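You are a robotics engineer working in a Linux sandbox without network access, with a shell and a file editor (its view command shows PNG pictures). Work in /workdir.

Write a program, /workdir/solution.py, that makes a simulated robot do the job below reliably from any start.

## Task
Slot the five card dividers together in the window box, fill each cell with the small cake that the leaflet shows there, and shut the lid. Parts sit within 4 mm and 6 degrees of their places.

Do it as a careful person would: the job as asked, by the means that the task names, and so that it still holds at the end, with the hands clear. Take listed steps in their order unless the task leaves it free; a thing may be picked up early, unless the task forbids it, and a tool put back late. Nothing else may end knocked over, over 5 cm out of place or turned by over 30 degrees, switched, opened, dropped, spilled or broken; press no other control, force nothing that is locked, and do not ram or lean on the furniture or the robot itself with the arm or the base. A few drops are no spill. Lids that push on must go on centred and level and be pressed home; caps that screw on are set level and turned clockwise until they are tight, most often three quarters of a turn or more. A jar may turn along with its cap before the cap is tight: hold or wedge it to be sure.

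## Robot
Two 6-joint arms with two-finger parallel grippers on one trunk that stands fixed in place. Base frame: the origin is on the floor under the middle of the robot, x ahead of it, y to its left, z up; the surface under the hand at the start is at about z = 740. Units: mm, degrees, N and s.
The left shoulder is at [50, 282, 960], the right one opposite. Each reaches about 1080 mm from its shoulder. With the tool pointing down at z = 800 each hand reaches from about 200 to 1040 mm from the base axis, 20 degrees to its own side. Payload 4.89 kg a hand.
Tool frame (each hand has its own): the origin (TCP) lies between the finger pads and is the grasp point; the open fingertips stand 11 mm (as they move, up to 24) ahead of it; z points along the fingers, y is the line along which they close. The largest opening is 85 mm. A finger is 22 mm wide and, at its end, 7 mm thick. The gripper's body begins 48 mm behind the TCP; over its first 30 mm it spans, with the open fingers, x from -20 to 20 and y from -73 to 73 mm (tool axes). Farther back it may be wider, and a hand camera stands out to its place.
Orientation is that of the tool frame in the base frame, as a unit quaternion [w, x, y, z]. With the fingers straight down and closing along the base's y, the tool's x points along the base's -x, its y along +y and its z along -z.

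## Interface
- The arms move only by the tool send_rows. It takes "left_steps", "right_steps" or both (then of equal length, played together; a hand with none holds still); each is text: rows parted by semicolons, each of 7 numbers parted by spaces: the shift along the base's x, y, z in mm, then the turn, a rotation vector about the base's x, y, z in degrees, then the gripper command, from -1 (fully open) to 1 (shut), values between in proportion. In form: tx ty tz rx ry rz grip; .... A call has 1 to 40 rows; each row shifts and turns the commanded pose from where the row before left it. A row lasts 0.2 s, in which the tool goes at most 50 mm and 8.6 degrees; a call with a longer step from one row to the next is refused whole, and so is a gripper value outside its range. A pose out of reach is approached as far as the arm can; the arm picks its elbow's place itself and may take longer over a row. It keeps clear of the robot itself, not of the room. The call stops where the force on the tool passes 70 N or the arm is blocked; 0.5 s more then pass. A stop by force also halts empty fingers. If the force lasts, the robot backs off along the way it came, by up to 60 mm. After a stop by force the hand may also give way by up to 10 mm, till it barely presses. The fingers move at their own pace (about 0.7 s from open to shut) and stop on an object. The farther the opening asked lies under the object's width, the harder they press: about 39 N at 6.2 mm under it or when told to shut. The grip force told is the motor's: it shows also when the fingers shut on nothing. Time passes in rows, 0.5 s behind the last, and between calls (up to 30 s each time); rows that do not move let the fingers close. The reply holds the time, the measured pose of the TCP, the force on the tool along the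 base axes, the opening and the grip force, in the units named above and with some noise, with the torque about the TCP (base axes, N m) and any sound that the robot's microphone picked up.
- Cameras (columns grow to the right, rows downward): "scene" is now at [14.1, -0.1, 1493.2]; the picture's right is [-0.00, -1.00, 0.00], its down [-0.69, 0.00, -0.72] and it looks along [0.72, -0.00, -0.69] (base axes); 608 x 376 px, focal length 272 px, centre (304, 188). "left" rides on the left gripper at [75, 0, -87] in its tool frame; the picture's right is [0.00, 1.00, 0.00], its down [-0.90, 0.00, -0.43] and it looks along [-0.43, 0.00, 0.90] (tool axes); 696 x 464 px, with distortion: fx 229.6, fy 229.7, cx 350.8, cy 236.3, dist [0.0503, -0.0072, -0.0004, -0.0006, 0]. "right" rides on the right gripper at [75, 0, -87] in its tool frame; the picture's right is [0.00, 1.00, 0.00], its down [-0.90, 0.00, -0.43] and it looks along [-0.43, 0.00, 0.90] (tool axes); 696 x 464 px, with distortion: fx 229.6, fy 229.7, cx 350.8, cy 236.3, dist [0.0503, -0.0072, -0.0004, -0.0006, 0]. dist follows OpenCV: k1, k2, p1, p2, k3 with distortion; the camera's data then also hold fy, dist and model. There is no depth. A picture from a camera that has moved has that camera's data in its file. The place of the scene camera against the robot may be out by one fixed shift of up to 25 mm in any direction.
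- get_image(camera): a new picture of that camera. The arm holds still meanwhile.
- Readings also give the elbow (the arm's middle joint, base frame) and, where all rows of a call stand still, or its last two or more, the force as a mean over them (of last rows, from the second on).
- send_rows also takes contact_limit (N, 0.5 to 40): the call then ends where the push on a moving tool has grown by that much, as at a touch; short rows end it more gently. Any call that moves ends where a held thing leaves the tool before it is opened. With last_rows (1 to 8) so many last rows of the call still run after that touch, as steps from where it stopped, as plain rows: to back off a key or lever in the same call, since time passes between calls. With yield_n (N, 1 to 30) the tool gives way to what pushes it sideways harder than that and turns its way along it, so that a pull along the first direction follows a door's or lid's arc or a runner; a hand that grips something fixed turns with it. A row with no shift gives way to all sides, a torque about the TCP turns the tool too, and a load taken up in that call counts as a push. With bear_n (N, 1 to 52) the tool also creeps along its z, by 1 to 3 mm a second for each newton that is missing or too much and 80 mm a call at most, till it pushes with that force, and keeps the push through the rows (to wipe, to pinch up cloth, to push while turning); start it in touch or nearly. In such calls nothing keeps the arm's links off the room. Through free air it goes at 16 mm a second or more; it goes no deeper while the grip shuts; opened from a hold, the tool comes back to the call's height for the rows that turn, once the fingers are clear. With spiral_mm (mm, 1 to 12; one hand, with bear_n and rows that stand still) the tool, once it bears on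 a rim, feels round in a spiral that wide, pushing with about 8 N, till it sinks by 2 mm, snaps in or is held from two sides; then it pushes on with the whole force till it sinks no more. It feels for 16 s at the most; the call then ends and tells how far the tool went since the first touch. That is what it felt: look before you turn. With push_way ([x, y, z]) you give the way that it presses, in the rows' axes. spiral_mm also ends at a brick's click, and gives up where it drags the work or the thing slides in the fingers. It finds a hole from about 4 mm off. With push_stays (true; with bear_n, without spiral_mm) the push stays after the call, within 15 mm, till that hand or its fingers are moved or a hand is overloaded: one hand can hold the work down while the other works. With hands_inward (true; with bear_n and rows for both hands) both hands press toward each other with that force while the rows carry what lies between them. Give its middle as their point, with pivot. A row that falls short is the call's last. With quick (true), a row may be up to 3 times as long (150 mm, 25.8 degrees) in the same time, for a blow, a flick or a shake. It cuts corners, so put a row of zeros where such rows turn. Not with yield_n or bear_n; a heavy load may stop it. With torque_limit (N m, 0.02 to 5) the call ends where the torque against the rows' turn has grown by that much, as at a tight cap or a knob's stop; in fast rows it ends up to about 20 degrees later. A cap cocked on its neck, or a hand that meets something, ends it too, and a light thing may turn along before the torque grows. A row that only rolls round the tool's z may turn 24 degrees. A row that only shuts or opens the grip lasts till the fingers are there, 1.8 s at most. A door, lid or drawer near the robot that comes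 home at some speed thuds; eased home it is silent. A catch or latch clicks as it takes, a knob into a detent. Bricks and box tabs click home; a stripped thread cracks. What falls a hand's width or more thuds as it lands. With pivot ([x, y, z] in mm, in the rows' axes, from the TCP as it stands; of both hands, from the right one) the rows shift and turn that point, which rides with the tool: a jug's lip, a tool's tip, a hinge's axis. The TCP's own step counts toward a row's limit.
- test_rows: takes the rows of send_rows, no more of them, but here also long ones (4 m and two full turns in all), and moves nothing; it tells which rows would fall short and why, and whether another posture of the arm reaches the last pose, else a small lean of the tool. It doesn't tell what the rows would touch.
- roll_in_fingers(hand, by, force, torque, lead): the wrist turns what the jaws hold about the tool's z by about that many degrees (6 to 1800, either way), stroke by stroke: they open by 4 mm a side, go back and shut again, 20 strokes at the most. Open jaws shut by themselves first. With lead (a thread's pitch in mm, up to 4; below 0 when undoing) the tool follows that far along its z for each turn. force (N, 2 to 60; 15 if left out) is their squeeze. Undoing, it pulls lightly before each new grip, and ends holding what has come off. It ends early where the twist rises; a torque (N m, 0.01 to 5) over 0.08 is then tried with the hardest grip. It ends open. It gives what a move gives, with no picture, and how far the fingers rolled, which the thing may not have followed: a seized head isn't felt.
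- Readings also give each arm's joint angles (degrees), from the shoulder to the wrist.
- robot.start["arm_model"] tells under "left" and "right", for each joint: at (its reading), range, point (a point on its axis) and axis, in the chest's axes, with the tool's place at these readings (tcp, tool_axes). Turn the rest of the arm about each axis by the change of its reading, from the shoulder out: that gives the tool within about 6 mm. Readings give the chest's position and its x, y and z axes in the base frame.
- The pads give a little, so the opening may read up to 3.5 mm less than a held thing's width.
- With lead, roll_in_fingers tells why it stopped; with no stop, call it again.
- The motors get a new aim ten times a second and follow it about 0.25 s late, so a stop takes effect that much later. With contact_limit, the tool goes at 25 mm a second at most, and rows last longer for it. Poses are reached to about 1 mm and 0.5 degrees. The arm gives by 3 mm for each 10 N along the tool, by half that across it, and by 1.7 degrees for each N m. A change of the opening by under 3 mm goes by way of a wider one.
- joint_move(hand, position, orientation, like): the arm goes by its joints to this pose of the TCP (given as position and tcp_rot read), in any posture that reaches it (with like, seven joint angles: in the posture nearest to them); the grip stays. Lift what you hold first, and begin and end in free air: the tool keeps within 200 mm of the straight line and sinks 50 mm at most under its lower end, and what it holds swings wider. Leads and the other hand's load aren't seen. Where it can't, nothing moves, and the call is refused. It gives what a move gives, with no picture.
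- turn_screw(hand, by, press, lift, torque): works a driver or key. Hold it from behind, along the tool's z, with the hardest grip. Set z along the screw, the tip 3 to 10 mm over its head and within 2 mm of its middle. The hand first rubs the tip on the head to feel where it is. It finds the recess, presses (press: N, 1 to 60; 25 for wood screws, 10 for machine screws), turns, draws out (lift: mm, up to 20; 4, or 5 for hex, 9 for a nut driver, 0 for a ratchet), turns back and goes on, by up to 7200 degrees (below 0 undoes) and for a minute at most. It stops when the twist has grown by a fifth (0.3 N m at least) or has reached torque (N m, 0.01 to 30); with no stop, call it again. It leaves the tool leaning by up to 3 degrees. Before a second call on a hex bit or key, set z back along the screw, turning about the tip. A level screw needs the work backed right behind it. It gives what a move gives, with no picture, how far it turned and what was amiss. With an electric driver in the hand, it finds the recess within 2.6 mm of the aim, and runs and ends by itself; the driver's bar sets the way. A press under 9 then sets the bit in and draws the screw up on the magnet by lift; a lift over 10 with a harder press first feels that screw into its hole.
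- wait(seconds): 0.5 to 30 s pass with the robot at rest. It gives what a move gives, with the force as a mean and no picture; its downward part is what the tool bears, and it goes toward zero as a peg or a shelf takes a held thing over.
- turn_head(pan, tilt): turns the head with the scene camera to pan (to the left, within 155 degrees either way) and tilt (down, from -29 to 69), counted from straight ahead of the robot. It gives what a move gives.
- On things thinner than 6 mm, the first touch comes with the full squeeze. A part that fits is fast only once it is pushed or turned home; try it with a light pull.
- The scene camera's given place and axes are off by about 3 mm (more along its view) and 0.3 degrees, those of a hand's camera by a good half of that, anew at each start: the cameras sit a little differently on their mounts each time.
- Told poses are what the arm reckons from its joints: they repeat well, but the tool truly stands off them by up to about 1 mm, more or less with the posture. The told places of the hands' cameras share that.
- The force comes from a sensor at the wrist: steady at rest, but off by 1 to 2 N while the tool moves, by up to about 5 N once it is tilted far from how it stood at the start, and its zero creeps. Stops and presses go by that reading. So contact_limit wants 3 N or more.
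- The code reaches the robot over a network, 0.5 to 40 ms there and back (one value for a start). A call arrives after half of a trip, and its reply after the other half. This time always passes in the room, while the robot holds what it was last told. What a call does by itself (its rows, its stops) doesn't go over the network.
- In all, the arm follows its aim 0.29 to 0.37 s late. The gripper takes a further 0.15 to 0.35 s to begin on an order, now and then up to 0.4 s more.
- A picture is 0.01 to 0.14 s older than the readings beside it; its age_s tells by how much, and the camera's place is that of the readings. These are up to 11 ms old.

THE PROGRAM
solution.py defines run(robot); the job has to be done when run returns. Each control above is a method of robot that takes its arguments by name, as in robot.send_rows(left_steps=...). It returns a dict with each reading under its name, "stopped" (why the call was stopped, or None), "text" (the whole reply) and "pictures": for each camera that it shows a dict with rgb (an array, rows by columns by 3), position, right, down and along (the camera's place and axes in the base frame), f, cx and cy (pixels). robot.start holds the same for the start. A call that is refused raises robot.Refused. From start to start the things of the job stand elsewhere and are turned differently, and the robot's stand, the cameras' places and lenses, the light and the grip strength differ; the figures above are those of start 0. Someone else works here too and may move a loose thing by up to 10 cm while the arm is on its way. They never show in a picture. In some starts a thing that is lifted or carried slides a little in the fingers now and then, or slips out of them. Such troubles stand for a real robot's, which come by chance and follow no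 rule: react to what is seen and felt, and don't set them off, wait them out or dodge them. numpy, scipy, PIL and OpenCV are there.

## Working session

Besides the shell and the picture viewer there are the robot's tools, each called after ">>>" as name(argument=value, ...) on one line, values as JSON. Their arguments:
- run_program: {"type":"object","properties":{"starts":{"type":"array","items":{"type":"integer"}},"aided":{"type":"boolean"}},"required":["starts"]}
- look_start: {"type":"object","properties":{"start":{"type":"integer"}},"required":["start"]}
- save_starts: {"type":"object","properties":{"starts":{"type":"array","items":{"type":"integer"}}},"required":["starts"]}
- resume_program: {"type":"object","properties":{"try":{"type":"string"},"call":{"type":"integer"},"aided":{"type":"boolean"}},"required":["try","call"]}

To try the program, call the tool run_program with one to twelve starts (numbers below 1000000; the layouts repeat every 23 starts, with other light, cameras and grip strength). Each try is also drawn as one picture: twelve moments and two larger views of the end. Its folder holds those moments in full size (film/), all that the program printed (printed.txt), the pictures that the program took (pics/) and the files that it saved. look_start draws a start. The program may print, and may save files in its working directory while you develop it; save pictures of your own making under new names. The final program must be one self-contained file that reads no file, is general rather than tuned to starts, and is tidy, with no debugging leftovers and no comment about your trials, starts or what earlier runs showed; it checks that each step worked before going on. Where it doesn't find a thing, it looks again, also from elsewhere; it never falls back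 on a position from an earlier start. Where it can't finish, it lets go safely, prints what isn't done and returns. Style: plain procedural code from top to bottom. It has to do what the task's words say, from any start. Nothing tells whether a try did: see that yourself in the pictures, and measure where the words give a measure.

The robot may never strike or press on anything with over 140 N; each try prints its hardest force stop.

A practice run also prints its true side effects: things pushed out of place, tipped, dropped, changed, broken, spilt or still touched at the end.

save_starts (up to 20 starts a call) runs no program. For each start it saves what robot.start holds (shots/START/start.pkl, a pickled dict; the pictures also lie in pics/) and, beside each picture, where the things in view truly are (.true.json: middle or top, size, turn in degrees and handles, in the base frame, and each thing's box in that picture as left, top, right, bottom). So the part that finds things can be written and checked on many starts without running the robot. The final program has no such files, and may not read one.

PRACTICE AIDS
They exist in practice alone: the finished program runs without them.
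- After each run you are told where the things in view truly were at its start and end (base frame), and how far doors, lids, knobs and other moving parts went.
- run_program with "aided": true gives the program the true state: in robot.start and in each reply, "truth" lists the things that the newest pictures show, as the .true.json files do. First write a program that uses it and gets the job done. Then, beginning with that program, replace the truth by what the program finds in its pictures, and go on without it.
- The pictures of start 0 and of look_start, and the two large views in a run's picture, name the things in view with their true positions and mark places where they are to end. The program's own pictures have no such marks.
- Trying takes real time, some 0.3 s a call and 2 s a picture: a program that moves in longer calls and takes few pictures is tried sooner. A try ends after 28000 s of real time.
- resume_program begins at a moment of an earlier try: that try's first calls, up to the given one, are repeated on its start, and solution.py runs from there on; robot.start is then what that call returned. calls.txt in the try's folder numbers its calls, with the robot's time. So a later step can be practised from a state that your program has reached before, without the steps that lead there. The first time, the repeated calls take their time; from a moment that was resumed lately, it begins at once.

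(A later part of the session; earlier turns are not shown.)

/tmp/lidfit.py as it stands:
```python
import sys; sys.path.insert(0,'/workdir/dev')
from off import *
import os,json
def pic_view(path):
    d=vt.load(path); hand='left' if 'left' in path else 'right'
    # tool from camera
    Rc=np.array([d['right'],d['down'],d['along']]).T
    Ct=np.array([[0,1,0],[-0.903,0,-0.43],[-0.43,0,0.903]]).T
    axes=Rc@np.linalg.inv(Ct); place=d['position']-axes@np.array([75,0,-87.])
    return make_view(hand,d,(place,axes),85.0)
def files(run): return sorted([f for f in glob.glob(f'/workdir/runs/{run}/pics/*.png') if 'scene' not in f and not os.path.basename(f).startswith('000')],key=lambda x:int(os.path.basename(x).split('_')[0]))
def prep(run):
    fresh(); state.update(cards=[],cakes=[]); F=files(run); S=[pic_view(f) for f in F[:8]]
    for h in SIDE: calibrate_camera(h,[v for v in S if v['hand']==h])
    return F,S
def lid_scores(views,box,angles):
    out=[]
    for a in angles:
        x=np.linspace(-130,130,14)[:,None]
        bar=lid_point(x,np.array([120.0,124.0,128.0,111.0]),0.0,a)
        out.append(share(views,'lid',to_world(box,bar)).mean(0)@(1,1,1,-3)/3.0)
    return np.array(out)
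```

```bash
cd /workdir && cat dev/p9_act.py | head -330
```

```text
# ---------------------------------------------------------------- handling the cakes

def release(hand, width):
    set_opening(hand, width)
    state["load"][hand] = state["held"][hand] = None


def follow_cake(cake, hand):
    """How far the cake stands from where it was noted, as far as this hand's camera can tell."""
    view = look(hand)
    fits = [fit_level([view], dict(cake, kind=kind), 6.0) for kind in KINDS if cake["kind"] in (kind, None)]
    if cake["kind"] is None:
        fits.append(fit_cup([view], cake["middle"]))
        fits[-1]["quality"] *= 1.5
    seen = max(fits, key=lambda fit: fit["quality"])
    shift, sight = seen["middle"] - cake["middle"], cake["middle"] - view["place"]
    if tilt_of(cake) > 10.0 or np.linalg.norm(sight[:2]) > -sight[2]:
        across = view["tool"][1][:, 1]
        shift = across * (shift @ across)
    if np.linalg.norm(shift) > 9.0 or seen["quality"] < 0.25:
        raise Trouble("a cake is not where it was")
    cake["middle"] = cake["middle"] + shift
    return np.append(shift, (0.0, 0.0))


def note_held(cake, hand, grip):
    cake["where"], cake["grip"] = "hand", grip
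    state["held"][hand] = cake
    state["load"][hand] = np.array([[*(cake["middle"] - grip[:3]) @ tool_axes(grip), 25.0]])


def close_on_cake(hand, widths, wide):
    """Closes the fingers to one width after the other till they hold something gently. Tells whether they do."""
    for width in widths:
        set_opening(hand, width)
        if holds(hand):
            return True
        set_opening(hand, wide)
    return False


def lift_cake(cake, hand):
    grip = state["pose"][hand]
    if not close_on_cake(hand, CAKE_WIDTH - np.arange(3.0), CAKE_OPENING):
        raise Trouble("the fingers closed on no cake")
    note_held(cake, hand, grip)
    glide(hand, [raised(grip, 40.0)], 14.0)


def take_cake(cake, hand, grip):
    travel(hand, backed(grip, 70.0), CAKE_OPENING)
    for back in (30.0, 0.0):
        grip = grip + follow_cake(cake, hand)
        glide(hand, [backed(grip, back)], 12.0)
    lift_cake(cake, hand)


def put_cake(cake, hand, drop):
    """Sets the held cake down on the table or the board."""
    travel(hand, raised(drop, 40.0))
    glide(hand, [raised(drop, 8.0)], 12.0)
    feel(hand, drop, 4.0, 1.5)
    placed = carried(cake, drop)
    cake.update(where="table", middle=placed["middle"], axis=UP if placed["axis"][2] > 0.77 else placed["axis"])
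    release(hand, CAKE_OPENING)
    glide(hand, [backed(state["pose"][hand], 70.0)], 14.0)


def return_cake(cake, hand):
    """Sets the held cake on a free place, as it lay when it was taken."""
    glide(hand, [raised(state["pose"][hand], max(0.0, RIM_Z + 58.0 - state["pose"][hand][2]))], 10.0)
    drop = plan_drop(cake, hand, cake["grip"], cake["grip"][4], tilt_of(cake), [state["box"]], SIDE)
    put_cake(cake, hand, cake["grip"] if drop is None else drop)


def shift_cake(cake, boxes, fetchers=tuple(SIDE)):
    """Moves a cake to a free place clear of the box's frames, and turns it toward upright on the way."""
    inspect(cake)
    plan = plan_shift(cake, boxes, fetchers)
    if plan is None:
        raise Trouble("a cake lies where no hand can take it")
    hand, grip, drop = plan
    take_cake(cake, hand, grip)
    put_cake(cake, hand, drop)
    inspect(cake)


def stand_cakes_up():
    for _ in range(4 * len(CELLS)):
        toppled = [cake for cake in cakes_at("table") if tilt_of(cake) > 10.0]
        if not toppled:
            return
        shift_cake(min(toppled, key=tilt_of), [state["box"]])
    raise Trouble("the toppled cakes do not stay upright")


def lower_cake(cake, hand, cell):
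    """Sets the held cake in the middle of its cell."""
    for _ in range(3):
        pose = cell_pose(hand, cell, state["box"])
        if pose is None:
            raise Trouble("a cell is out of reach")
        turn = pose[3] - state["box"][2]
        travel(hand, raised(pose, 50.0))
        view = look(hand)
        if box_stays(hand, view):
            break
    else:
        raise Trouble("the box does not stay in its place")
    take_measured_pose(hand)
    held = carried(cake, state["pose"][hand])
    seen = fit_level([view], held, 4.0)
    slide = (seen["middle"] - held["middle"]) @ heading(pose[3])
    if seen["quality"] < 0.2 or abs(slide) > 3.5:
        raise Trouble("the cake has slid in the fingers or out of them")
    pose = over_cell(cell, state["box"], [state["box"][2] + turn])[0]
    pose[:3] -= heading(pose[3]) * (slide - np.clip(0.4 * slide, -0.6, 0.6))
    glide(hand, [raised(pose, 50.0), raised(pose, 20.0)], 10.0)
    if feel(hand, pose, 4.0, 2.0) and state["pose"][hand][2] > pose[2] + 4.0:
        glide(hand, [raised(pose, 50.0)], 10.0)
        raise Trouble("the cake does not go down into its cell")
    cake.update(where="cell", cell=cell, middle=to_world(state["box"], CELLS[cell]), axis=UP)
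    release(hand, CELL_OPENING)
    glide(hand, [raised(pose, 10.0)], 4.0)
    glide(hand, [raised(pose, 50.0)], 14.0)
    if fit_level([look(hand)], cake, 4.0)["quality"] < 0.15:
        raise Trouble("the cake is not to be seen in its cell")


def fill_cell(cell):
    """Brings a cake of the kind that the leaflet shows to a cell, by way of the table if one hand cannot."""
    for _ in range(4):
        if any(cake["cell"] == cell for cake in cakes_at("cell")):
            return
        stand_cakes_up()
        hands = cell_hands(cell, state["box"])
        cakes = [cake for cake in cakes_at("table") if cake["kind"] == state["kinds"][cell]]
        if not cakes or not hands:
            raise Trouble("no %s cake can be brought to its cell" % state["kinds"][cell])
        plan = plan_filling(cell, cakes)
        if plan:
            cake, hand, grip = plan
            take_cake(cake, hand, grip)
            lower_cake(cake, hand, cell)
        else:
            shift_cake(cakes[0], [state["box"]], hands)
    raise Trouble("no cake gets within reach of its cell")


# ---------------------------------------------------------------- handling the box and the cards

def drag_box(goal):
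    """Slides the box by a wall to the goal."""
    plan = plan_drag(state["box"], goal)
    if plan is None:
        raise Trouble("no hand can slide the box")
    hand, wall, grip = plan
    travel(hand, raised(drag_path(state["box"], goal, wall, grip, 2)[0], 45.0), WALL_OPENING)
    follow_box([look(hand)])
    path = drag_path(state["box"], goal, wall, grip, 21)
    glide(hand, [raised(path[0], 45.0), raised(path[0], 18.0)], 12.0)
    if feel(hand, path[0], 5.0, 3.0):
        raise Trouble("the fingers do not get over the box's wall")
    set_opening(hand, 0.0)
    if not holds(hand):
        raise Trouble("the fingers closed on no wall")
    glide(hand, path[1:], 10.0, 3.0)
    note_box(goal)
    set_opening(hand, WALL_OPENING)
    glide(hand, [raised(path[-1], 45.0)], 12.0)
    follow_box([look(hand)], 9.0)


def bring_box_near():
    """Slides the box to where the arms reach all of it, after clearing the cakes out of its way."""
    for _ in range(3):
        plan = plan_box()
        if plan is None:
            raise Trouble("there is no place at which the arms reach the whole box")
        goal, blocking = plan
        if np.allclose(goal, state["box"]):
            return
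        for cake in blocking:
            shift_cake(cake, np.linspace(state["box"], goal, 16))
        drag_box(goal)
        if workable(state["box"]):
            return
    raise Trouble("the box does not get within reach")


def pick_card(card, hand, grip, frame, foot):
    """Pinches a card that stands in this frame with its foot at that height, and lifts it."""
    pose = pinch(frame, foot + CARD_HEIGHT - CARD_GRIP_DEPTH, grip)
    set_opening(hand, CARD_OPENING)
    travel(hand, raised(pose, 60.0))
    glide(hand, [raised(pose, 18.0)], 14.0)
    if feel(hand, pose, 5.0, 3.0):
        raise Trouble("the fingers do not get over a divider")
    set_opening(hand, 0.0)
    if not holds(hand):
        raise Trouble("the fingers closed on no divider")
    spine = to_world(frame, combinations(np.linspace(-0.46, 0.46, 13) * card["length"], [0], [foot + 14]))
    card.update(where="hand", grip=grip,
                balls=np.column_stack([(spine - pose[:3]) @ tool_axes(pose), np.full(len(spine), 14.0)]))
    state["held"][hand], state["load"][hand] = card, card["balls"]
    glide(hand, [raised(pose, 20.0)], 5.0)
    glide(hand, [raised(pose, 60.0)], 14.0)


def take_card(card, hand, grip):
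    """Takes a card from where it stands: in or beside the rack, or loose in the box."""
    top = BOARD_Z + CARD_HEIGHT
    if card["where"] == "loose":
        frame = seat(card, state["box"]) + card["off"] + [0.0, 0.0, plan_way_in(card, hand, [grip], state["box"])[1]]
        pick_card(card, hand, grip, frame, FLOOR_Z + card["proud"] - 5.0)
        return
    if "grip" in card and card["where"] == "rack":
        views = views_of(to_world(card["frame"], (0.0, 0.0, top)), 230.0, 3)
        card["frame"][:2] = fit_frame(views, card_pairs(card["length"], top), card["frame"], 8.0, 0.5)[0][:2]
    travel(hand, raised(pinch(card["frame"], top - CARD_GRIP_DEPTH, grip), 60.0), CARD_OPENING + 22.0)
    frame, quality = fit_frame([look(hand)], card_pairs(card["length"], top, False), card["frame"], 4.0, 0.5)
    if quality < 0.1:
        raise Trouble("a divider is not where it was")
    card["frame"][:2] = to_world(card["frame"], to_frame(card["frame"], frame) * (0, 1, 0))[:2]
    pick_card(card, hand, grip, card["frame"], BOARD_Z)


def sink(hand, home, lift, limit=5.0, step=1.5, enough=4.0):
    """Feels its way down between edges, if need be from a little to either side. Tells how far it stays short."""
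    def shortfall(offset):
        goal = home + np.append(offset * heading(home[3] + 90.0), (0.0, 0.0))
        glide(hand, [raised(state["pose"][hand], home[2] + lift - state["pose"][hand][2]), raised(goal, lift)], 6.0)
        feel(hand, raised(goal, -2.0), limit, step)
        if state["held"][hand] is not None and not holds(hand):
            raise Trouble("the divider has slipped from the fingers")
        return measured(hand)[0][2] - home[2]

    shortfalls = {}
    for offset in (0.0, 0.9, -0.9, 1.8, -1.8, 2.7, -2.7):
        shortfalls[offset] = shortfall(offset)
        if shortfalls[offset] < enough:
            return shortfalls[offset]
    return shortfall(min(shortfalls, key=lambda offset: shortfalls[offset] + 0.5 * abs(offset)))


def return_card(card, hand):
    """Presses the held card level on the board beside its rack, however it hangs in the fingers, and lets go."""
    aside = 13.0 if card["length"] == SHORT_CARD else -13.0
    frame = np.array([*to_world(card["rack"], (0.0, aside, 0.0))[:2], card["rack"][2]])
    pose = pinch(frame, BOARD_Z + CARD_HEIGHT - CARD_GRIP_DEPTH, card["grip"])
    state["load"][hand] = np.vstack([card["balls"], card["balls"] + (0.0, 0.0, 25.0, 0.0)])
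    glide(hand, [raised(state["pose"][hand], max(0.0, RIM_Z + 80.0 - state["pose"][hand][2]))], 10.0)
    travel(hand, raised(pose, 60.0))
    feel(hand, raised(pose, -12.0), 12.0, 1.5)
    card.update(where="rack", frame=frame)
    release(hand, CARD_OPENING)
    glide(hand, [raised(state["pose"][hand], 25.0)], 5.0)
    glide(hand, [raised(pose, 60.0)], 12.0)


def lower_card(card, hand, grip):
    """Brings the held card askew under the rim, turns it straight and feels it down into its slots."""
    for _ in range(3):
        way = plan_way_in(card, hand, [grip], state["box"])
        if way is None:
            raise Trouble("a divider's seat is out of reach")
        travel(hand, card_path(card, state["box"], *way)[0])
        if box_stays(hand, look(hand)):
            break
    else:
        raise Trouble("the box does not stay in its place")
    over, under, straight, _ = card_path(card, state["box"], *way)
    glide(hand, [over])
    if feel(hand, under, 4.0, 2.5):
        raise Trouble("the divider does not get under the box's rim")
    glide(hand, [straight], 5.0, 2.0)
    follow_box([look(hand)])
    home, along = card_path(card, state["box"], *way)[3], heading(straight[3])
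    home[:3] -= along * ((home[:3] - straight[:3]) @ along)
    shortfall = sink(hand, home, straight[2] - home[2])
    if shortfall > CARD_GRIP_DEPTH + 3.0:
        raise Trouble("the divider does not find its slots")
    card.update(where="loose", proud=0.0, off=np.zeros(3))
    release(hand, CARD_OPENING)
    glide(hand, [raised(state["pose"][hand], 55.0)], 12.0)
    view = look(hand)
    follow_box([view])
    if shortfall > 4.0:
        press_card(card)
    note_card(card, [view])
    if card["where"] != "box":
        raise Trouble("the divider does not sit in its place")


def fingers_in_box(frames, tips, alongs, width):
    """The hand and the tool poses with the fingertips at that height across each frame, within the box."""
    grips = combinations(alongs, FLIPS, (0.0, -8.0, 8.0, -16.0, 16.0))
    paths = np.array([[pinch(frame, tips, grip, width) for frame in frames] for grip in grips])
    paths = np.concatenate([paths, raised(paths[:, :1], 45.0)], 1)
    blocks = obstacles(("box", *cakes_at("astray"))) + wall_blocks(state["box"])
    effort = 0.3 * abs(grips[:, 2]) + 0.005 * abs(paths[:, 0, 3])
    rooms = {hand: room_along(hand, paths, width, blocks) for hand in SIDE}
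    score, hand, index = max((min(room, 6.0) - effort[index] - 1e3 * (room < 1.0), hand, index) for hand in SIDE
                             for index, room in enumerate(rooms[hand]))
    if score < -500.0:
        raise Trouble("no hand reaches into the box")
    return hand, paths[index, :-1]


def press_card(card):
    """Presses a card home by its middle, and notes how far its top still stands too high."""
    hand, (pose,) = fingers_in_box([seat(card, state["box"])], FLOOR_Z + CARD_HEIGHT, (0.0,), 0.0)
    travel(hand, raised(pose, 45.0), 0.0)
    glide(hand, [raised(pose, 22.0)], 12.0)
    feel(hand, raised(pose, -3.0), 6.0, 1.0)
    card["proud"] = max(0.0, state["pose"][hand][2] - pose[2])
    glide(hand, [raised(pose, 45.0)], 12.0)


def square_card(card):
    """Draws a short card in the box square, with the shut fingers resting on the top of one end."""
    home = seat(card, state["box"])
    askew = card["off"][2]
    frames = [home + [0.0, 0.0, turn - np.clip(0.4 * askew, -4.5, 4.5)] for turn in (askew, -1.2 * np.sign(askew))]
    hand, (start, goal) = fingers_in_box(frames, FLOOR_Z + CARD_HEIGHT, (-46.0, 46.0), 0.0)
    travel(hand, raised(start, 45.0), 0.0)
    glide(hand, [raised(start, 14.0)], 12.0)
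    glide(hand, [raised(start, 2.0)], 2.0)
```

```bash
cd /workdir && cat dev/p9_act.py | tail -n +331
```

```text
    play(hand, between([raised(start, 2.0)] * 6 + [raised(goal, 2.0)], 1.0), bear_n=3.5)
    glide(hand, [raised(goal, 8.0)], 2.0)
    glide(hand, [raised(goal, 45.0)], 12.0)


def set_card(card):
    if card["where"] == "box":
        return
    plan = plan_card(card, state["box"])
    if plan is None and plan_card(card, state["box"], state["cakes"]):
        shift_cake(min(cakes_at("table"), key=lambda cake: np.linalg.norm(cake["middle"][:2] - card["frame"][:2])),
                   [state["box"]])
        plan = plan_card(card, state["box"])
    if plan is None:
        raise Trouble("no hand can bring a divider to the box")
    if card["where"] != "rack":
        take_card(card, *plan)
        return_card(card, plan[0])
    take_card(card, *plan)
    lower_card(card, *plan)
    if abs(card["off"][2]) > 3.5:
        square_card(card)


# ---------------------------------------------------------------- setting the box right, and the lid

def centre_cake(cake):
    """Draws a cake to the middle of its cell with the shut fingers resting lightly on its top."""
    way, points = off_centre(cake), surface(cake)
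    rolling = np.cross(cake["axis"], UP)
    way += rolling * (way @ rolling)
    way *= 1.0 + 1.0 / max(np.linalg.norm(way), 2.0)
    top = cake["middle"][2] + points[np.hypot(*points[:, :2].T) < 12.0, 2].max(initial=CAKE_HEIGHT / 2)
    frames = [(*place[:2], state["box"][2]) for place in (cake["middle"], cake["middle"] + way)]
    hand, (start, goal) = fingers_in_box(frames, top - 3.0, (0.0,), 0.0)
    travel(hand, raised(start, 45.0), 0.0)
    glide(hand, [raised(start, 10.0)], 12.0)
    feel(hand, start, 4.0, 1.0)
    start[2] = goal[2] = max(start[2], state["pose"][hand][2] - 2.5)
    glide(hand, [start, goal], 1.0)
    glide(hand, [raised(goal, 8.0)], 2.0)
    glide(hand, [raised(goal, 45.0)], 12.0)


def fetch_stray(cake):
    """Takes a cake that lies amiss out of the box and sets it on the table. Tells whether it came."""
    plan = plan_fetch(cake)
    if plan is None:
        return False
    hand, grip, high, snug, wide = plan
    noted = cake["middle"]
    travel(hand, raised(high, 45.0), wide, (cake,))
    follow_box([look(hand)])
    grip, high = (pose + np.append(cake["middle"] - noted, (0.0, 0.0)) for pose in (grip, high))
    glide(hand, [raised(high, 45.0), raised(high, 16.0)], 10.0)
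    feel(hand, high, 4.0, 1.0)
    set_opening(hand, snug)
    widths = np.arange(snug - 1.5, 34.9, -1.5)
    for first in range(min(3, len(widths))):
        if sink(hand, grip, high[2] - grip[2], 4.0, 1.0, 3.0) > 5.0:
            break
        grip = state["pose"][hand]
        lift = between([grip, raised(grip, 14.0)], 3.0)[1:]
        if close_on_cake(hand, widths[first:first + 3], snug) and not play(hand, lift) and holds(hand):
            state["missed"] = []
            note_held(cake, hand, grip)
            return_cake(cake, hand)
            return True
        set_opening(hand, snug)
    state["missed"].append(high[3])
    glide(hand, [raised(state["pose"][hand], 14.0)], 3.0)
    glide(hand, [raised(high, 45.0)], 10.0)
    return False


def tidy_box():
    """Takes strays out of the box, turns the cards square and centres the cakes. Tells whether all then sits right."""
    for slack in np.linspace(0.0, 0.8, 6):
        look_into_box()
        strays = sorted(cakes_at("astray"), key=lambda cake: -cake["middle"][2])
        askew = [card for card in cards_at("box") if abs(card["off"][2]) > 2.3 + slack]
        aside = [cake for cake in cakes_at("cell") if np.linalg.norm(off_centre(cake)) > 2.3 + slack]
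        if not strays and not askew and not aside:
            return True
        if (askew and not slack) or not any(fetch_stray(cake) for cake in strays):
            for card in askew:
                square_card(card)
            for cake in strays + aside:
                centre_cake(cake)
    return False


def finish_box():
    """Makes sure that each cell has its cake and that all sits right."""
    for cell in range(len(CELLS)):
        fill_cell(cell)
    tidy = tidy_box()
    if len({cake["cell"] for cake in cakes_at("cell")}) < len(CELLS):
        raise Trouble("a cell is without its cake")
    if not tidy:
        print("Not done: some things in the box may sit a little out of their places.")


def lead_lid(goal):
    """Leads the lid to an angle with one finger; to shut it, the finger presses it home."""
    plan, opens = plan_lid(state["box"], state["lid"], goal), goal > state["lid"]
    if plan is None:
        raise Trouble("no hand reaches the lid")
    hand, grip = plan
    angles = np.linspace(max(state["lid"], 6.0), max(goal, 6.0), int(abs(goal - state["lid"]) / 1.5) + 1)
    travel(hand, raised(lid_path(state["box"], grip, angles, opens)[0], 30.0), LID_OPENING)
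    if state["lid"] > 90.0:
        follow_box([look(hand)])
    path = lid_path(state["box"], grip, angles, opens)
    glide(hand, [raised(path[0], 30.0), path[0]], 8.0)
    glide(hand, path[1:], 4.0)
    end, last = lid_path(state["box"], grip, [goal], opens)
    if not goal:
        feel(hand, raised(last, -4.0), 5.0, 1.0)
        end = raised(last, 30.0)
    glide(hand, [end], 8.0)
    glide(hand, [within_reach(hand, raised(end, 100.0 if not goal else 50.0))])
    state["lid"] = goal


def shut_lid():
    """Shuts the lid and looks whether it is shut, keeping clear of it as if it still stood half open."""
    for _ in range(3):
        lead_lid(0.0)
        state["lid"] = 60.0
        views = views_of(to_world(state["box"], (0, -40.0, RIM_Z)), 270.0, 3)
        box = find_box(views)
        if box is None:
            raise Trouble("the box is not to be seen")
        note_box(box)
        state["lid"] = lid_angle(views)
        if state["lid"] < 2.5:
            return
    raise Trouble("the lid does not shut")


# ---------------------------------------------------------------- the job

def free_hand(hand):
    """Puts back what the hand still holds and draws it out of the work."""
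    thing = state["held"][hand]
    if thing is not None and holds(hand):
        (return_cake if "kind" in thing else return_card)(thing, hand)
    elif thing is not None:
        thing["where"] = "lost"
    release(hand, CARD_OPENING if state["width"][hand] <= CARD_OPENING else max(state["width"][hand], CELL_OPENING))
    for away in (backed, raised):
        pose = state["pose"][hand]
        if pose[2] > RIM_Z + 60.0 or not play(hand, between([pose, within_reach(hand, away(pose, 60.0))], 10.0)[1:]):
            break


def take_stock():
    """Frees the hands, looks at everything anew and sets right what has gone amiss in the box."""
    for hand in SIDE:
        free_hand(hand)
    shutting = state["lid"] < 90.0 and len(cakes_at("cell")) == len(CELLS)
    all_seen = look_round()
    if shutting and state["lid"] < 90.0:
        return
    if state["lid"] != LID_OPEN:
        lead_lid(LID_OPEN)
        all_seen = look_round()
    if not workable(state["box"]) or not all(map(can_be_taken, cakes_at("table"))):
        bring_box_near()
    if cards_at("box", "lost") or not all_seen:
        tidy_box()


def attempt(step, *things):
    """Does a step; after trouble, a refused call or a search with nothing to go by, it takes stock and tries again."""
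    for tries in range(6):
        try:
            if tries:
                take_stock()
            return step(*things)
        except (Trouble, state["robot"].Refused, ValueError, IndexError) as trouble:
            print("Trouble:", trouble)
            last = trouble
    raise Trouble(last)


def park():
    """Leaves both hands empty and clear of the work."""
    for hand in (*SIDE, *SIDE):
        try:
            if np.linalg.norm(state["pose"][hand] - rest_pose(hand)) > 20.0:
                free_hand(hand)
                travel(hand, rest_pose(hand), alone=False)
        except (Trouble, state["robot"].Refused) as trouble:
            print("Trouble:", trouble)


def run(robot):
    begin(robot)
    try:
        attempt(look_round)
        read = attempt(read_leaflet)
        attempt(bring_box_near)
        if not read and not attempt(read_leaflet):
            raise Trouble("the leaflet cannot be read")
        for card in state["cards"]:
            attempt(set_card, card)
        for cell in range(len(CELLS)):
            attempt(fill_cell, cell)
        attempt(finish_box)
        attempt(shut_lid)
    except Trouble as trouble:
        print("Given up: %s. Not done: %d dividers, %d cakes and the lid."
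              % (trouble, len(SLOTS) + 1 - len(cards_at("box")), len(CELLS) - len(cakes_at("cell"))))
    park()
```

```bash
cd /workdir && cat /tmp/f.py; cat /tmp/seq.py; cat runs/067_start271/printed.txt; head -5 runs/067_start271/calls.txt; ls runs/067_start271/pics | wc -l; ls runs/067_start271
```

```text
exec(open('/tmp/lidfit.py').read())
N=lambda f:int(os.path.basename(f).split('_')[0])
run=sys.argv[1]
F=files(run); C=[l.split() for l in open('runs/%s/calls.txt'%run)]
G=[i for i,c in enumerate(C) if c[3]=='get_image']; print(len(F),len(G))
M={N(f):g for f,g in zip(F,G)}
for n in map(int,sys.argv[2:]):
    i=M[n]; j=G[G.index(i)+1]
    print(n,'call',C[i][0],' '.join('%.1f'%(float(C[k][1])-float(C[k-1][1])) for k in range(i+1,j)))
exec(open('/tmp/lidfit.py').read())
import json
run=sys.argv[1]; F=files(run); k=int(sys.argv[2]) if len(sys.argv)>2 else 1
P=[json.load(open(f[:-4]+'.json'))['position'] for f in F]
starts=[i for i in range(1,len(F)) if np.linalg.norm(np.subtract(P[i],P[0]))<6]
print([os.path.basename(F[i]) for i in starts]); i=starts[k-1]
ims=[]
for f in F[i-4:i]+[F[i+2],F[i+3]]:
    im=cv2.imread(f)[:400,100:600,::-1].copy(); cv2.putText(im,os.path.basename(f),(5,20),0,0.7,(255,255,0),2); ims.append(im)
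save(np.vstack([np.hstack(ims[:3]),np.hstack(ims[3:])]))
Trouble: the left hand was stopped: stopped in row 11 (left hand): the held thing left the tool; the commanded pose is now the measured one
Trouble: the cake has slid in the fingers or out of them
Trouble: the left hand was stopped: it fell short
Trouble: a cake is not where it was
Trouble: a cake is not where it was
Trouble: no yam cake can be brought to its cell
Trouble: a cake is not where it was
Given up: a cake is not where it was. Not done: 0 dividers, 1 cakes and the lid.
1 3.0 s send_rows
2 4.7 s send_rows
3 5.7 s send_rows
4 5.7 s get_image
5 7.4 s send_rows
582
calls.txt
film
film.png
pics
printed.txt
solution.py
```

```bash
cd /workdir && cat dev/p7_plan.py
```

```text
# ---------------------------------------------------------------- planning: cards, box wall and lid

CARD_GRIP_DEPTH, CARD_OPENING = 13.0, 18.0
WALL_GRIP_DEPTH, WALL_OPENING = 12.0, 24.0
LID_OPENING = 70.0
FLIPS = (-360.0, -180.0, 0.0, 180.0, 360.0)


def pinch(frame, tips, grip, width=CARD_THICK):
    """The tool pose that has its fingertips at that height, across the frame's x; grip is (along, flip, pitch)."""
    along, flip, pitch = grip
    return backed([*to_world(frame, (along, 0.0, tips)), frame[2] + flip, pitch], tip_lead(width))


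def card_path(card, box, grip, turn, twist):
    """Tool poses that bring a held card over the box askew, under the rim, straight, and down to its seat."""
    tips, frame = CARD_HEIGHT - CARD_GRIP_DEPTH, seat(card, box) + [0.0, 0.0, turn]
    angle, depth = (28.0, 9.0) if card["length"] == SHORT_CARD else (17.0, 7.0)
    askew = frame + [0.0, 0.0, twist * angle]
    return [pinch(askew, RIM_Z + 18 + tips, grip), pinch(askew, RIM_Z - depth + tips, grip),
            pinch(frame, RIM_Z - depth + tips, grip), pinch(frame, FLOOR_Z + tips, grip)]


def plan_way_in(card, hand, grips, box, skip=()):
    """The best of the grips, the card's half turns on the way and the side it goes in askew to; or None."""
    ways = [(grip, turn, twist) for grip in grips for turn in FLIPS for twist in (-1.0, 1.0)]
    if not ways:
        return None
    paths = np.array([card_path(card, box, *way) for way in ways])
    rooms = room_along(hand, paths, CARD_OPENING, obstacles(("box", card, *skip), box) + wall_blocks(box))
    best = np.argmax(np.minimum(rooms, 8.0) - 0.002 * (abs(paths[:, 3, 3]) + [abs(way[0][1]) for way in ways]))
    return ways[best] if rooms[best] > 2.0 else None


def plan_card(card, box, skip=()):
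    """The hand and the grip with which a card gets from the rack into the box; None if there are none."""
    around = obstacles((card, *skip), box)
    alongs = (-20.0, 20.0) if card["length"] == SHORT_CARD else (0.0,)
    for lean in (0.0, 8.0, 16.0, 24.0, 30.0):
        for hand in ("right", "left"):
            grips = combinations(alongs, FLIPS[1:4], sorted({-lean, lean}))
            picks = np.array([pinch(card["frame"], BOARD_Z + CARD_HEIGHT - CARD_GRIP_DEPTH, grip) for grip in grips])
            rooms = room_along(hand, np.stack([picks, raised(picks, 25), raised(picks, 60)], 1), CARD_OPENING, around)
            way = plan_way_in(card, hand, grips[rooms > 2.0], box, skip)
            if way:
                return hand, way[0]
    return None


def drag_path(start, goal, wall, grip, count):
    """Tool poses that hold a wall (its frame in the box) while the box slides from start to goal."""
    boxes = np.linspace(start, goal, count)
    return np.array([pinch([*to_world(box, (*wall[:2], 0))[:2], box[2] + wall[2]], RIM_Z - WALL_GRIP_DEPTH, grip)
                     for box in boxes])


def plan_drag(start, goal, skip=()):
    """The hand, the wall and the grip with which to slide the box to the goal; None if there are none."""
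    ways = [((0.0, WALL / 2 - BOX_Y, 0.0), along) for along in (-110.0, -55.0, 0.0, 55.0, 110.0)]
    ways += [((side * (BOX_X - WALL / 2), 0.0, 90.0), along) for side in (-1, 1) for along in (-30.0, 25.0)]
    if cakes_at("cell"):
        ways = [(wall, along) for wall, along in ways + [(ways[0][0], slot) for slot in SLOTS]
                if apart_from(to_world(start, to_world(wall, (along, 0.0, 0.0))), cakes_at("cell"), 40.0)]
    ways = [(wall, np.array([along, flip, pitch])) for wall, along in ways for flip in FLIPS
            for pitch in (-30.0, -15.0, 0.0, 15.0, 30.0)]
    paths = np.array([drag_path(start, goal, wall, grip, 9) for wall, grip in ways])
    ends = [np.stack([paths[:, end], raised(paths[:, end], 45.0)], 1) for end in (0, -1)]
    effort = [0.15 * abs(grip[2]) + 0.03 * abs(grip[0]) + 0.04 * abs(wall[0]) for wall, grip in ways]
    best = (-1e3, None)
    for hand in SIDE:
        room = room_along(hand, paths, WALL_OPENING, obstacles(("box", "lid", *skip)))
        for box, end in zip((start, goal), ends):
            room = np.minimum(room, room_along(hand, end, WALL_OPENING, obstacles(("box", *skip), box)))
            far_walls = clearance(hand, raised(end[:, 0], WALL_GRIP_DEPTH + 8.0), WALL_OPENING, wall_blocks(box))
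            room = np.minimum(room, np.where(far_walls > 2.0, 1e3, -1.0))
        scores = np.where(room > 3.0, np.minimum(room, 10.0) - effort, -1e3)
        if scores.max() > best[0]:
            best = (scores.max(), (hand, *ways[scores.argmax()]))
    return best[1]


def lid_path(box, grip, angles, opens):
    """Tool poses that lead the lid through the angles, after one that stands off it.

    The front finger opens it by its skirt. The rear finger shuts it: with its inner face, and later with its tip.
    """
    angles = np.append(angles[0], angles)
    _, ys, zs = lid_point(0.0, LID_LENGTH, -LID_SKIRT * opens, angles).T
    if opens:
        ys, zs = ys + LID_OPENING / 2, zs - np.interp(angles, (20, 40), (2, 10))
    else:
        ys = ys + np.interp(angles, (0, 20, 50, 60), (4, 10, 10, 0)) - LID_OPENING / 2
        zs = zs + np.interp(angles, (0, 10, 20, 50, 60), (1, 0, -4, -5, -13))
    ys[0] += -18.0 if opens else 18.0
    return np.array([pinch([*to_world(box, (0, y, 0))[:2], box[2]], z, grip, LID_OPENING) for y, z in zip(ys, zs)])


def plan_lid(box, start, goal, skip=()):
    """The hand and the grip with which to lead the lid from one angle to another; None if there are none."""
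    grips = combinations((0.0, -50.0, 50.0, -100.0, 100.0), FLIPS, (0.0, -12.0, 12.0, -24.0, 24.0))
    paths = np.array([lid_path(box, grip, np.linspace(start, goal, 6), goal > start) for grip in grips])
    paths = np.concatenate([paths, raised(paths[:, [0, -1]], 30.0)], 1)
    effort, best = 0.3 * abs(grips[:, 2]) + 0.03 * abs(grips[:, 0]) + 0.002 * abs(paths[:, 0, 3]), (-1e3, None)
    for hand in SIDE:
        room = room_along(hand, paths, LID_OPENING, obstacles(("box", "lid", *skip), box))
        scores = np.where(room > 3.0, -effort, -1e3)
        if scores.max() > best[0]:
            best = (scores.max(), (hand, grips[scores.argmax()]))
    return best[1]


# ---------------------------------------------------------------- planning: cakes

CAKE_OPENING, CAKE_WIDTH, CELL_OPENING = 58.0, 39.5, 44.2
CELLS = combinations((-120.0, -60.0, 0.0, 60.0, 120.0), (31.0, -31.0), [FLOOR_Z + CAKE_HEIGHT / 2])
PITCHES, CELL_PITCH, CELL_LIFT = np.arange(-69.0, 43.0, 5.0), 6.0, 11.0
LEANING, ON_ITS_SIDE = 23.0, 76.0


def cake_poses(middles, turns, beyond):
    """Tool poses for each middle and each (yaw, pitch), with the fingertips so far beyond the middle."""
    poses = [[*middle, *turn] for middle in middles for turn in turns]
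    return backed(poses, tip_lead(CAKE_WIDTH) - beyond)


def cake_room(hand, poses, blocks):
    """The clearance for gripping or letting go of a cake at each pose, with the ways there and away."""
    paths = np.stack([poses, backed(poses, 30.0), backed(poses, 70.0), raised(poses, 40.0)], 1)
    return room_along(hand, paths, (CAKE_OPENING,) * 3 + (CAKE_WIDTH,), blocks)


def cake_grips(cake, hands, pitches, beyond, box=None, square=True):
    """The possible grips as (clearance, hand, pose); with square, the fingers close square to a toppled cake's axis."""
    yaws = np.arange(-210.0, 211.0, 15.0)
    if square and 10.0 < tilt_of(cake) < 170.0:
        yaws = np.degrees(np.arctan2(cake["axis"][1], cake["axis"][0])) + np.array(FLIPS)
    poses, blocks = cake_poses([cake["middle"]], combinations(yaws, pitches), beyond), obstacles((cake,), box)
    return [(room, hand, pose) for hand in hands for room, pose in zip(cake_room(hand, poses, blocks), poses)
            if room > 2.0]


def can_be_taken(cake, box=None):
    return len(cake_grips(cake, SIDE, PITCHES[::2], 2.0, box, False)) > 0


def plain_grips(cake, hands, box=None):
    return cake_grips(cake, hands, [CELL_PITCH], -1.0, box) if tilt_of(cake) < 10.0 else []


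def over_cell(cell, box, yaws):
    """Tool poses that hold a cake in a cell with the fingertips just clear of the cards' tops."""
    return cake_poses([to_world(box, CELLS[cell]) + UP * CELL_LIFT], combinations(yaws, [CELL_PITCH]), -1.0)


def cell_pose(hand, cell, box):
    """The pose in which the hand lets a cake down into a cell, its fingers clear of the walls; None if it cannot."""
    poses = over_cell(cell, box, box[2] + np.arange(-405.0, 406.0, 15.0))
    room = room_along(hand, np.stack([poses, raised(poses, 25.0), raised(poses, 50.0)], 1), CELL_OPENING,
                      lid_blocks(box, state["lid"]))
    walls = clearance(hand, poses, CELL_OPENING, wall_blocks(box))
    scores = np.minimum(room, 8.0) + 3.0 * np.minimum(walls, 7.0) - 0.01 * abs(poses[:, 3])
    scores[(room < 3.0) | (walls < 0.0)] = -1e3
    return poses[scores.argmax()] if scores.max() > -1e3 else None


def cell_hands(cell, box):
    return [hand for hand in SIDE if cell_pose(hand, cell, box) is not None]


def plan_filling(cell, cakes):
    """The cake, the hand and the grip that fill a cell with room to spare and little turning; or None."""
    goals = {hand: cell_pose(hand, cell, state["box"]) for hand in cell_hands(cell, state["box"])}
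    ways = [(min(room, 10.0) - 0.04 * abs(pose[3] - goals[hand][3]), cake, hand, pose)
            for cake in cakes for room, hand, pose in plain_grips(cake, goals)]
    return max(ways, key=lambda way: way[0])[1:] if ways else None


def reaches(hand, places, height, spare=12.0):
    """Whether the hand gets over these level places, pointing down."""
    flat = np.reshape(places, (-1, 2))
    poses = np.column_stack([flat, np.full(len(flat), height), np.zeros((len(flat), 2))])
    return (arm_shape(hand, poses)["spare"] > spare).reshape(np.shape(places)[:-1])


def rack_points():
    return np.vstack([to_world(card["frame"], combinations(np.linspace(-1, 1, 7) * card["length"] / 2, [0], [0]))
                      for card in state["cards"]])[:, :2]


def free_spots(cake, boxes):
    """Flat places to set a cake down on, clear of the box in each of its frames, with the room round each."""
    half_x, half_y = BOARD_HALF
    local = combinations(np.arange(25.0 - half_x, half_x, 22.0), np.arange(-half_y - 140, half_y + 140, 22.0), [0])
    spots = to_world(state["board"], local)
    from_edge = outside(local[:, :2], (-half_x, -half_y), (half_x, half_y))
    spots[:, 2] = np.where(from_edge < 0.0, BOARD_Z, TABLE_Z)
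    room = np.linalg.norm(spots[:, None, :2] - rack_points(), axis=-1).min(1) + 5.0
    boxes = np.atleast_2d(boxes)
    room = np.minimum(room, outside(into_frames(boxes, spots), (-BOX_X, -BOX_Y), (BOX_X, BOX_Y)).min(0))
    room = np.minimum(room, outside(into_frames(boxes[[0, -1]], spots), (-BOX_X, 0), (BOX_X, 140.0)).min(0))
    for other in state["cakes"]:
        if other is not cake and other["where"] == "table":
            room = np.minimum(room, np.linalg.norm(spots[:, :2] - other["middle"][:2], axis=1) - 10.0)
    good = (room > 50.0) & ((from_edge < -24.0) | (from_edge > 36.0)) & (abs(spots[:, 1]) < 490.0)
    return spots[good], room[good]


def rest_height(tilt):
    """How high a cake's middle is when it touches the ground tipped by so much."""
    height, radius = np.array(SHAPES["yam"])[:, :2].T
    return float(np.max((CAKE_HEIGHT / 2 - height) * np.cos(np.radians(tilt)) + radius * np.sin(np.radians(tilt))))


def turned_pitches(cake, pose, tilt):
    """The pitches at which a cake gripped in this pose comes to the given tilt."""
    toward = cake["axis"] @ heading(pose[3])
    senses = (-1.0, 1.0) if tilt_of(cake) > 170.0 else (1.0 if toward >= 0.0 else -1.0,)
    pitches = [pose[4] + sense * (tilt_of(cake) - tilt) for sense in senses]
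    return [pitch for pitch in pitches if PITCHES.min() - 1.0 <= pitch <= PITCHES.max() + 1.0]


def next_tilts(cake):
    """The tilts to which one grip can bring a cake on its way to upright, the best first."""
    tilt = tilt_of(cake)
    return (0.0,) if tilt < 40.0 else (0.0, 12.0) if tilt < 112.0 else (ON_ITS_SIDE, ON_ITS_SIDE + 5.0)


def plan_drop(cake, hand, grip, pitch, tilt, boxes, fetchers):
    """Where the hand can set down a cake that it took in the grip, so that it can be dealt with from there."""
    spots, room = free_spots(cake, boxes)
    served = [reaches(fetcher, spots[:, :2], 860.0) for fetcher in SIDE]
    wanted = np.any([near for fetcher, near in zip(SIDE, served) if fetcher in fetchers], 0)
    scores = np.minimum(room, 75.0 if tilt < 40 else 130.0) + 30.0 * np.sum(served, 0) * (tilt < 40)
    scores -= 0.04 * np.linalg.norm(spots - cake["middle"], axis=1) + 0.3 * near_edge(spots)
    spots = spots[np.argsort(-scores)[wanted[np.argsort(-scores)]]] + UP * rest_height(tilt)
    turns = combinations(grip[3] + np.arange(-360.0, 360.0, 20.0), [pitch])
    axis, offset = (cake["axis"], cake["middle"] - grip[:3]) @ tool_axes(grip)
    blocks = obstacles((cake,))
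    for first in range(0, len(spots), 25):
        poses = np.array([[*spot, *turn] for spot in spots[first:first + 25] for turn in turns])
        middles = poses[:, :3].copy()
        poses[:, :3] -= tool_axes(poses) @ offset
        rooms = cake_room(hand, poses, blocks)
        order = np.argsort(0.002 * np.arange(len(poses)) + 0.005 * abs(poses[:, 3] - grip[3]) - np.minimum(rooms, 7.0))
        for index in order[rooms[order] > 2.0][:8]:
            placed = dict(cake, middle=middles[index], axis=tool_axes(poses[index]) @ axis if tilt > 40 else UP)
            if can_go_on(cake, placed, boxes[-1], fetchers):
                return poses[index]
    return None


def can_go_on(cake, placed, box, fetchers):
    """Whether a cake, once set down so, can be fetched or stood up."""
    cakes = state["cakes"]
    state["cakes"] = [other for other in cakes if other is not cake]
    if tilt_of(placed) < 10.0:
        good = len(plain_grips(placed, fetchers, box)) > 0
    else:
        grips = cake_grips(placed, SIDE, PITCHES[::2], 6.0, box)
        goal = next_tilts(placed)[0]
        good = sum(len(turned_pitches(placed, pose, goal)) for room, _, pose in grips if room > 3.0) > 1
    state["cakes"] = cakes
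    return good


def plan_shift(cake, boxes, fetchers):
    """The hand, the grip and the pose to let go in, which move a cake to a free place and turn it toward upright."""
    tilt = tilt_of(cake)
    beyond = 2.0 if tilt < 40.0 else 6.0
    for goal, square in [(goal, True) for goal in (*next_tilts(cake), tilt)] + [(tilt, False)]:
        grips = cake_grips(cake, SIDE, PITCHES, beyond, square=square)
        ways = [(min(room, 7.0) - 0.002 * ((pose[4] + 8) ** 2 + (pitch + 8) ** 2) - 0.004 * abs(pose[3]), hand, pose,
                 pitch) for room, hand, pose in grips for pitch in turned_pitches(cake, pose, goal)]
        tried = set()
        for _, hand, pose, pitch in sorted(ways, key=lambda way: -way[0]):
            if (hand, round(pitch / 12.0)) not in tried and len(tried) < 8:
                tried.add((hand, round(pitch / 12.0)))
                drop = plan_drop(cake, hand, pose, pitch, goal, boxes, fetchers)
                if drop is not None:
                    return hand, pose, drop
    return None


def surface(cake):
    """Points on the surface of a cake, counted from its middle."""
    heights = np.linspace(0.0, CAKE_HEIGHT, 20)[:, None, None]
    radii = np.interp(heights, (0.0, 18.0, 24.0, CAKE_HEIGHT), (17.0, CAKE_RADIUS, CAKE_RADIUS, 9.0))
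    return ((heights - CAKE_HEIGHT / 2) * cake["axis"] + radii * (RING @ cross_axes(cake["axis"]))).reshape(-1, 3)


def plan_fetch(cake):
    """For a cake in the box: the hand, its poses at the cake and just above the cards, and the openings at both."""
    others = [other for other in cakes_at("cell", "astray") if other is not cake]
    blocks = obstacles(("box", cake, *others)) + box_blocks()
    blocks += [part for other in others for part in cake_blocks(other, 14.0)]
    pitches, shifts = combinations((0.0, 8.0), np.arange(-5.0, 5.1, 1.0)).T
    middle, best = cake["middle"] + UP * 4.0 * (tilt_of(cake) < 10.0), (-1e3, None)
    for yaw in state["box"][2] % 10.0 + np.arange(-210.0, 211.0, 10.0):
        along, across = heading(yaw), heading(yaw + 90.0)
        extent = surface(cake) @ across
        snug = np.ptp(extent) - 2.0
        tips = middle + along * np.clip(off_centre(cake) @ along, -3.0, 3.0)
        tips = tips + across * (shifts[:, None] + (extent.max() + extent.min()) / 2)
        poses = backed(np.column_stack([tips, np.full(len(tips), yaw), pitches]), tip_lead(snug))
        high = raised(poses, max(FLOOR_Z + CARD_HEIGHT + 1.5 - middle[2], 0.0))
        effort = 8.0 * abs(cake["axis"] @ across) + 0.1 * pitches + 0.1 * abs(shifts) + 0.003 * abs(yaw)
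        effort += 2.5 * sum(abs(wrap(2.0 * (yaw - missed))) < 10.0 for missed in state["missed"])
        for hand in SIDE:
            room = clearance(hand, raised(poses, 2.5), snug, blocks)
            straddles = clearance(hand, poses, snug - 12.0, box_blocks()) < 0.0
            rows = np.flatnonzero(reachable(hand, poses, 8.0) & (room > -1.2) & ~straddles)
            for extra in (0.0, 4.0, 9.0, 15.0) if len(rows) else ():
                margin = extra + 3.0 - 2.0 * abs(shifts[rows])
                scores = 2.0 * np.minimum(room[rows], 1.5) + 0.4 * np.minimum(margin, 7.0) - effort[rows]
                above = room_along(hand, np.stack([high[rows], raised(high[rows], 45.0)], 1), snug + extra, blocks)
                scores[(above < 0.1) | (margin < -3.0)] = -1e3
                if scores.max() > best[0]:
                    row = rows[scores.argmax()]
                    best = (scores.max(), (hand, poses[row], high[row], snug, snug + extra))
    return best[1]


# ---------------------------------------------------------------- planning: where the box is best worked on

def box_candidates():
    """Frames on the board and clear of the rack in which the arms reach the whole box, with a cost for each."""
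    start, (half_x, half_y) = state["box"], BOARD_HALF
    local = combinations(np.arange(40.0 - half_x, half_x - 40, 15.0), np.arange(-half_y, half_y, 15.0), [0])
    frames = np.array([start] + [[x, y, start[2] + turn] for x, y, _ in to_world(state["board"], local)
                                 for turn in np.arange(-200.0, 201.0, 10.0)])
    feet = out_of_frames(frames, combinations((-100, 100), (-45, 45))).reshape(-1, 2)
    feet = into_frames(state["board"][None], feet).reshape(len(frames), -1, 2)
    frames = frames[outside(feet, -BOARD_HALF, BOARD_HALF).max(1) < 0.0]
    cells = np.array([reaches(hand, out_of_frames(frames, CELLS), 860.0) for hand in SIDE])
    frames, cells = frames[cells.any(0).all(1)], cells[:, cells.any(0).all(1)]
    shift = np.linalg.norm(frames[:, :2] - start[:2], axis=1) + 2.0 * abs(frames[:, 2] - start[2])
    lid_in_the_way = np.minimum(1.0 + np.sin(np.radians(frames[:, 2])), 1.0)
    ways_in = out_of_frames(frames, CELLS - (0.0, 70.0, 0.0))
    costs = 0.003 * shift + 0.6 * (shift > 0.0) + 8.0 * lid_in_the_way + 0.03 * near_edge(ways_in).mean(1)
    for card in cards_at("rack"):
        places = out_of_frames(frames, [(card["slot"], 0.0)])[:, 0]
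        yaws, needed = frames[:, 2] + seat(card, np.zeros(3))[2], np.full(len(frames), 1e4)
        for pitch in (24.0, -24.0, 16.0, -16.0, 8.0, -8.0, 0.0):
            poses = np.column_stack([places, np.full(len(frames), 850.0), yaws, np.full(len(frames), pitch)])
            needed[arm_shape("right", poses)["spare"] > 30.0] = abs(pitch)
        shaded = outside(into_frames(frames, [card["frame"]])[:, 0], (-BOX_X, 0), (BOX_X, 140.0)) < 40.0
        costs += 0.008 * needed + 1e3 * shaded
    return frames[costs < 50.0], cells[:, costs < 50.0], costs[costs < 50.0]


def swept(frames, points):
    """How near the box comes to each point (columns) as it slides to each frame (rows)."""
    return np.min([outside(into_frames(state["box"] + part * (frames - state["box"]), points), (-BOX_X, -BOX_Y),
                           (BOX_X, BOX_Y)) for part in np.linspace(0.0, 1.0, 19)], 0)


def workable(box):
    """Whether the cards, the cakes and the lid could all be handled with the box in this frame."""
    cards = cards_at("rack", "lost")
    return (all(cell_hands(cell, box) for cell in range(len(CELLS))) and plan_lid(box, LID_OPEN, 0.0, state["cakes"])
            and all(plan_card(card, box, state["cakes"] + cards[:index]) for index, card in enumerate(cards)))


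def plan_box():
    """The frame to work on the box in and the cakes to clear away first, with the least extra handling; or None."""
    frames, cells, costs = box_candidates()
    cakes = cakes_at("table")
    places = np.reshape([cake["middle"][:2] for cake in cakes], (-1, 2))
    now = state["box"][None]
    near_rack = swept(frames, rack_points())
    costs += 1e3 * (near_rack < np.minimum(14.0, swept(now, rack_points()) - 1.0)).any(1)
    shaded = outside(into_frames(frames, places), (-BOX_X, BOX_Y), (BOX_X, 300.0)) < 25.0
    blocking = (swept(frames, places) < np.minimum(40.0, swept(now, places) - 1.0)) | shaded
    for index, cake in enumerate(cakes):
        if not cake_grips(cake, SIDE, PITCHES[::2], 2.0):
            costs += 1e3 * blocking[:, index]
        if tilt_of(cake) < 10.0:
            own = [cell for cell, kind in enumerate(state["kinds"]) if kind == cake["kind"]]
            near = np.array([reaches(hand, cake["middle"][:2], 860.0) for hand in SIDE])
            direct = cells[near][:, :, own].any(0).mean(1) if own else 1.0
            costs += np.where(blocking[:, index], 1.2, 1.0 - direct)
    cheap = [index for index in np.argsort(costs)[:400:3] if costs[index] < 500.0]
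    stuck = [cake for cake in cakes if not can_be_taken(cake)]
    for index in sorted(cheap, key=lambda index: -sum(can_be_taken(cake, frames[index]) for cake in stuck))[:40]:
        box, first = frames[index], [cake for cake, flag in zip(cakes, blocking[index]) if flag]
        if workable(box) and (np.allclose(box, state["box"]) or plan_drag(state["box"], box, first)):
            return box, first
    return None
```

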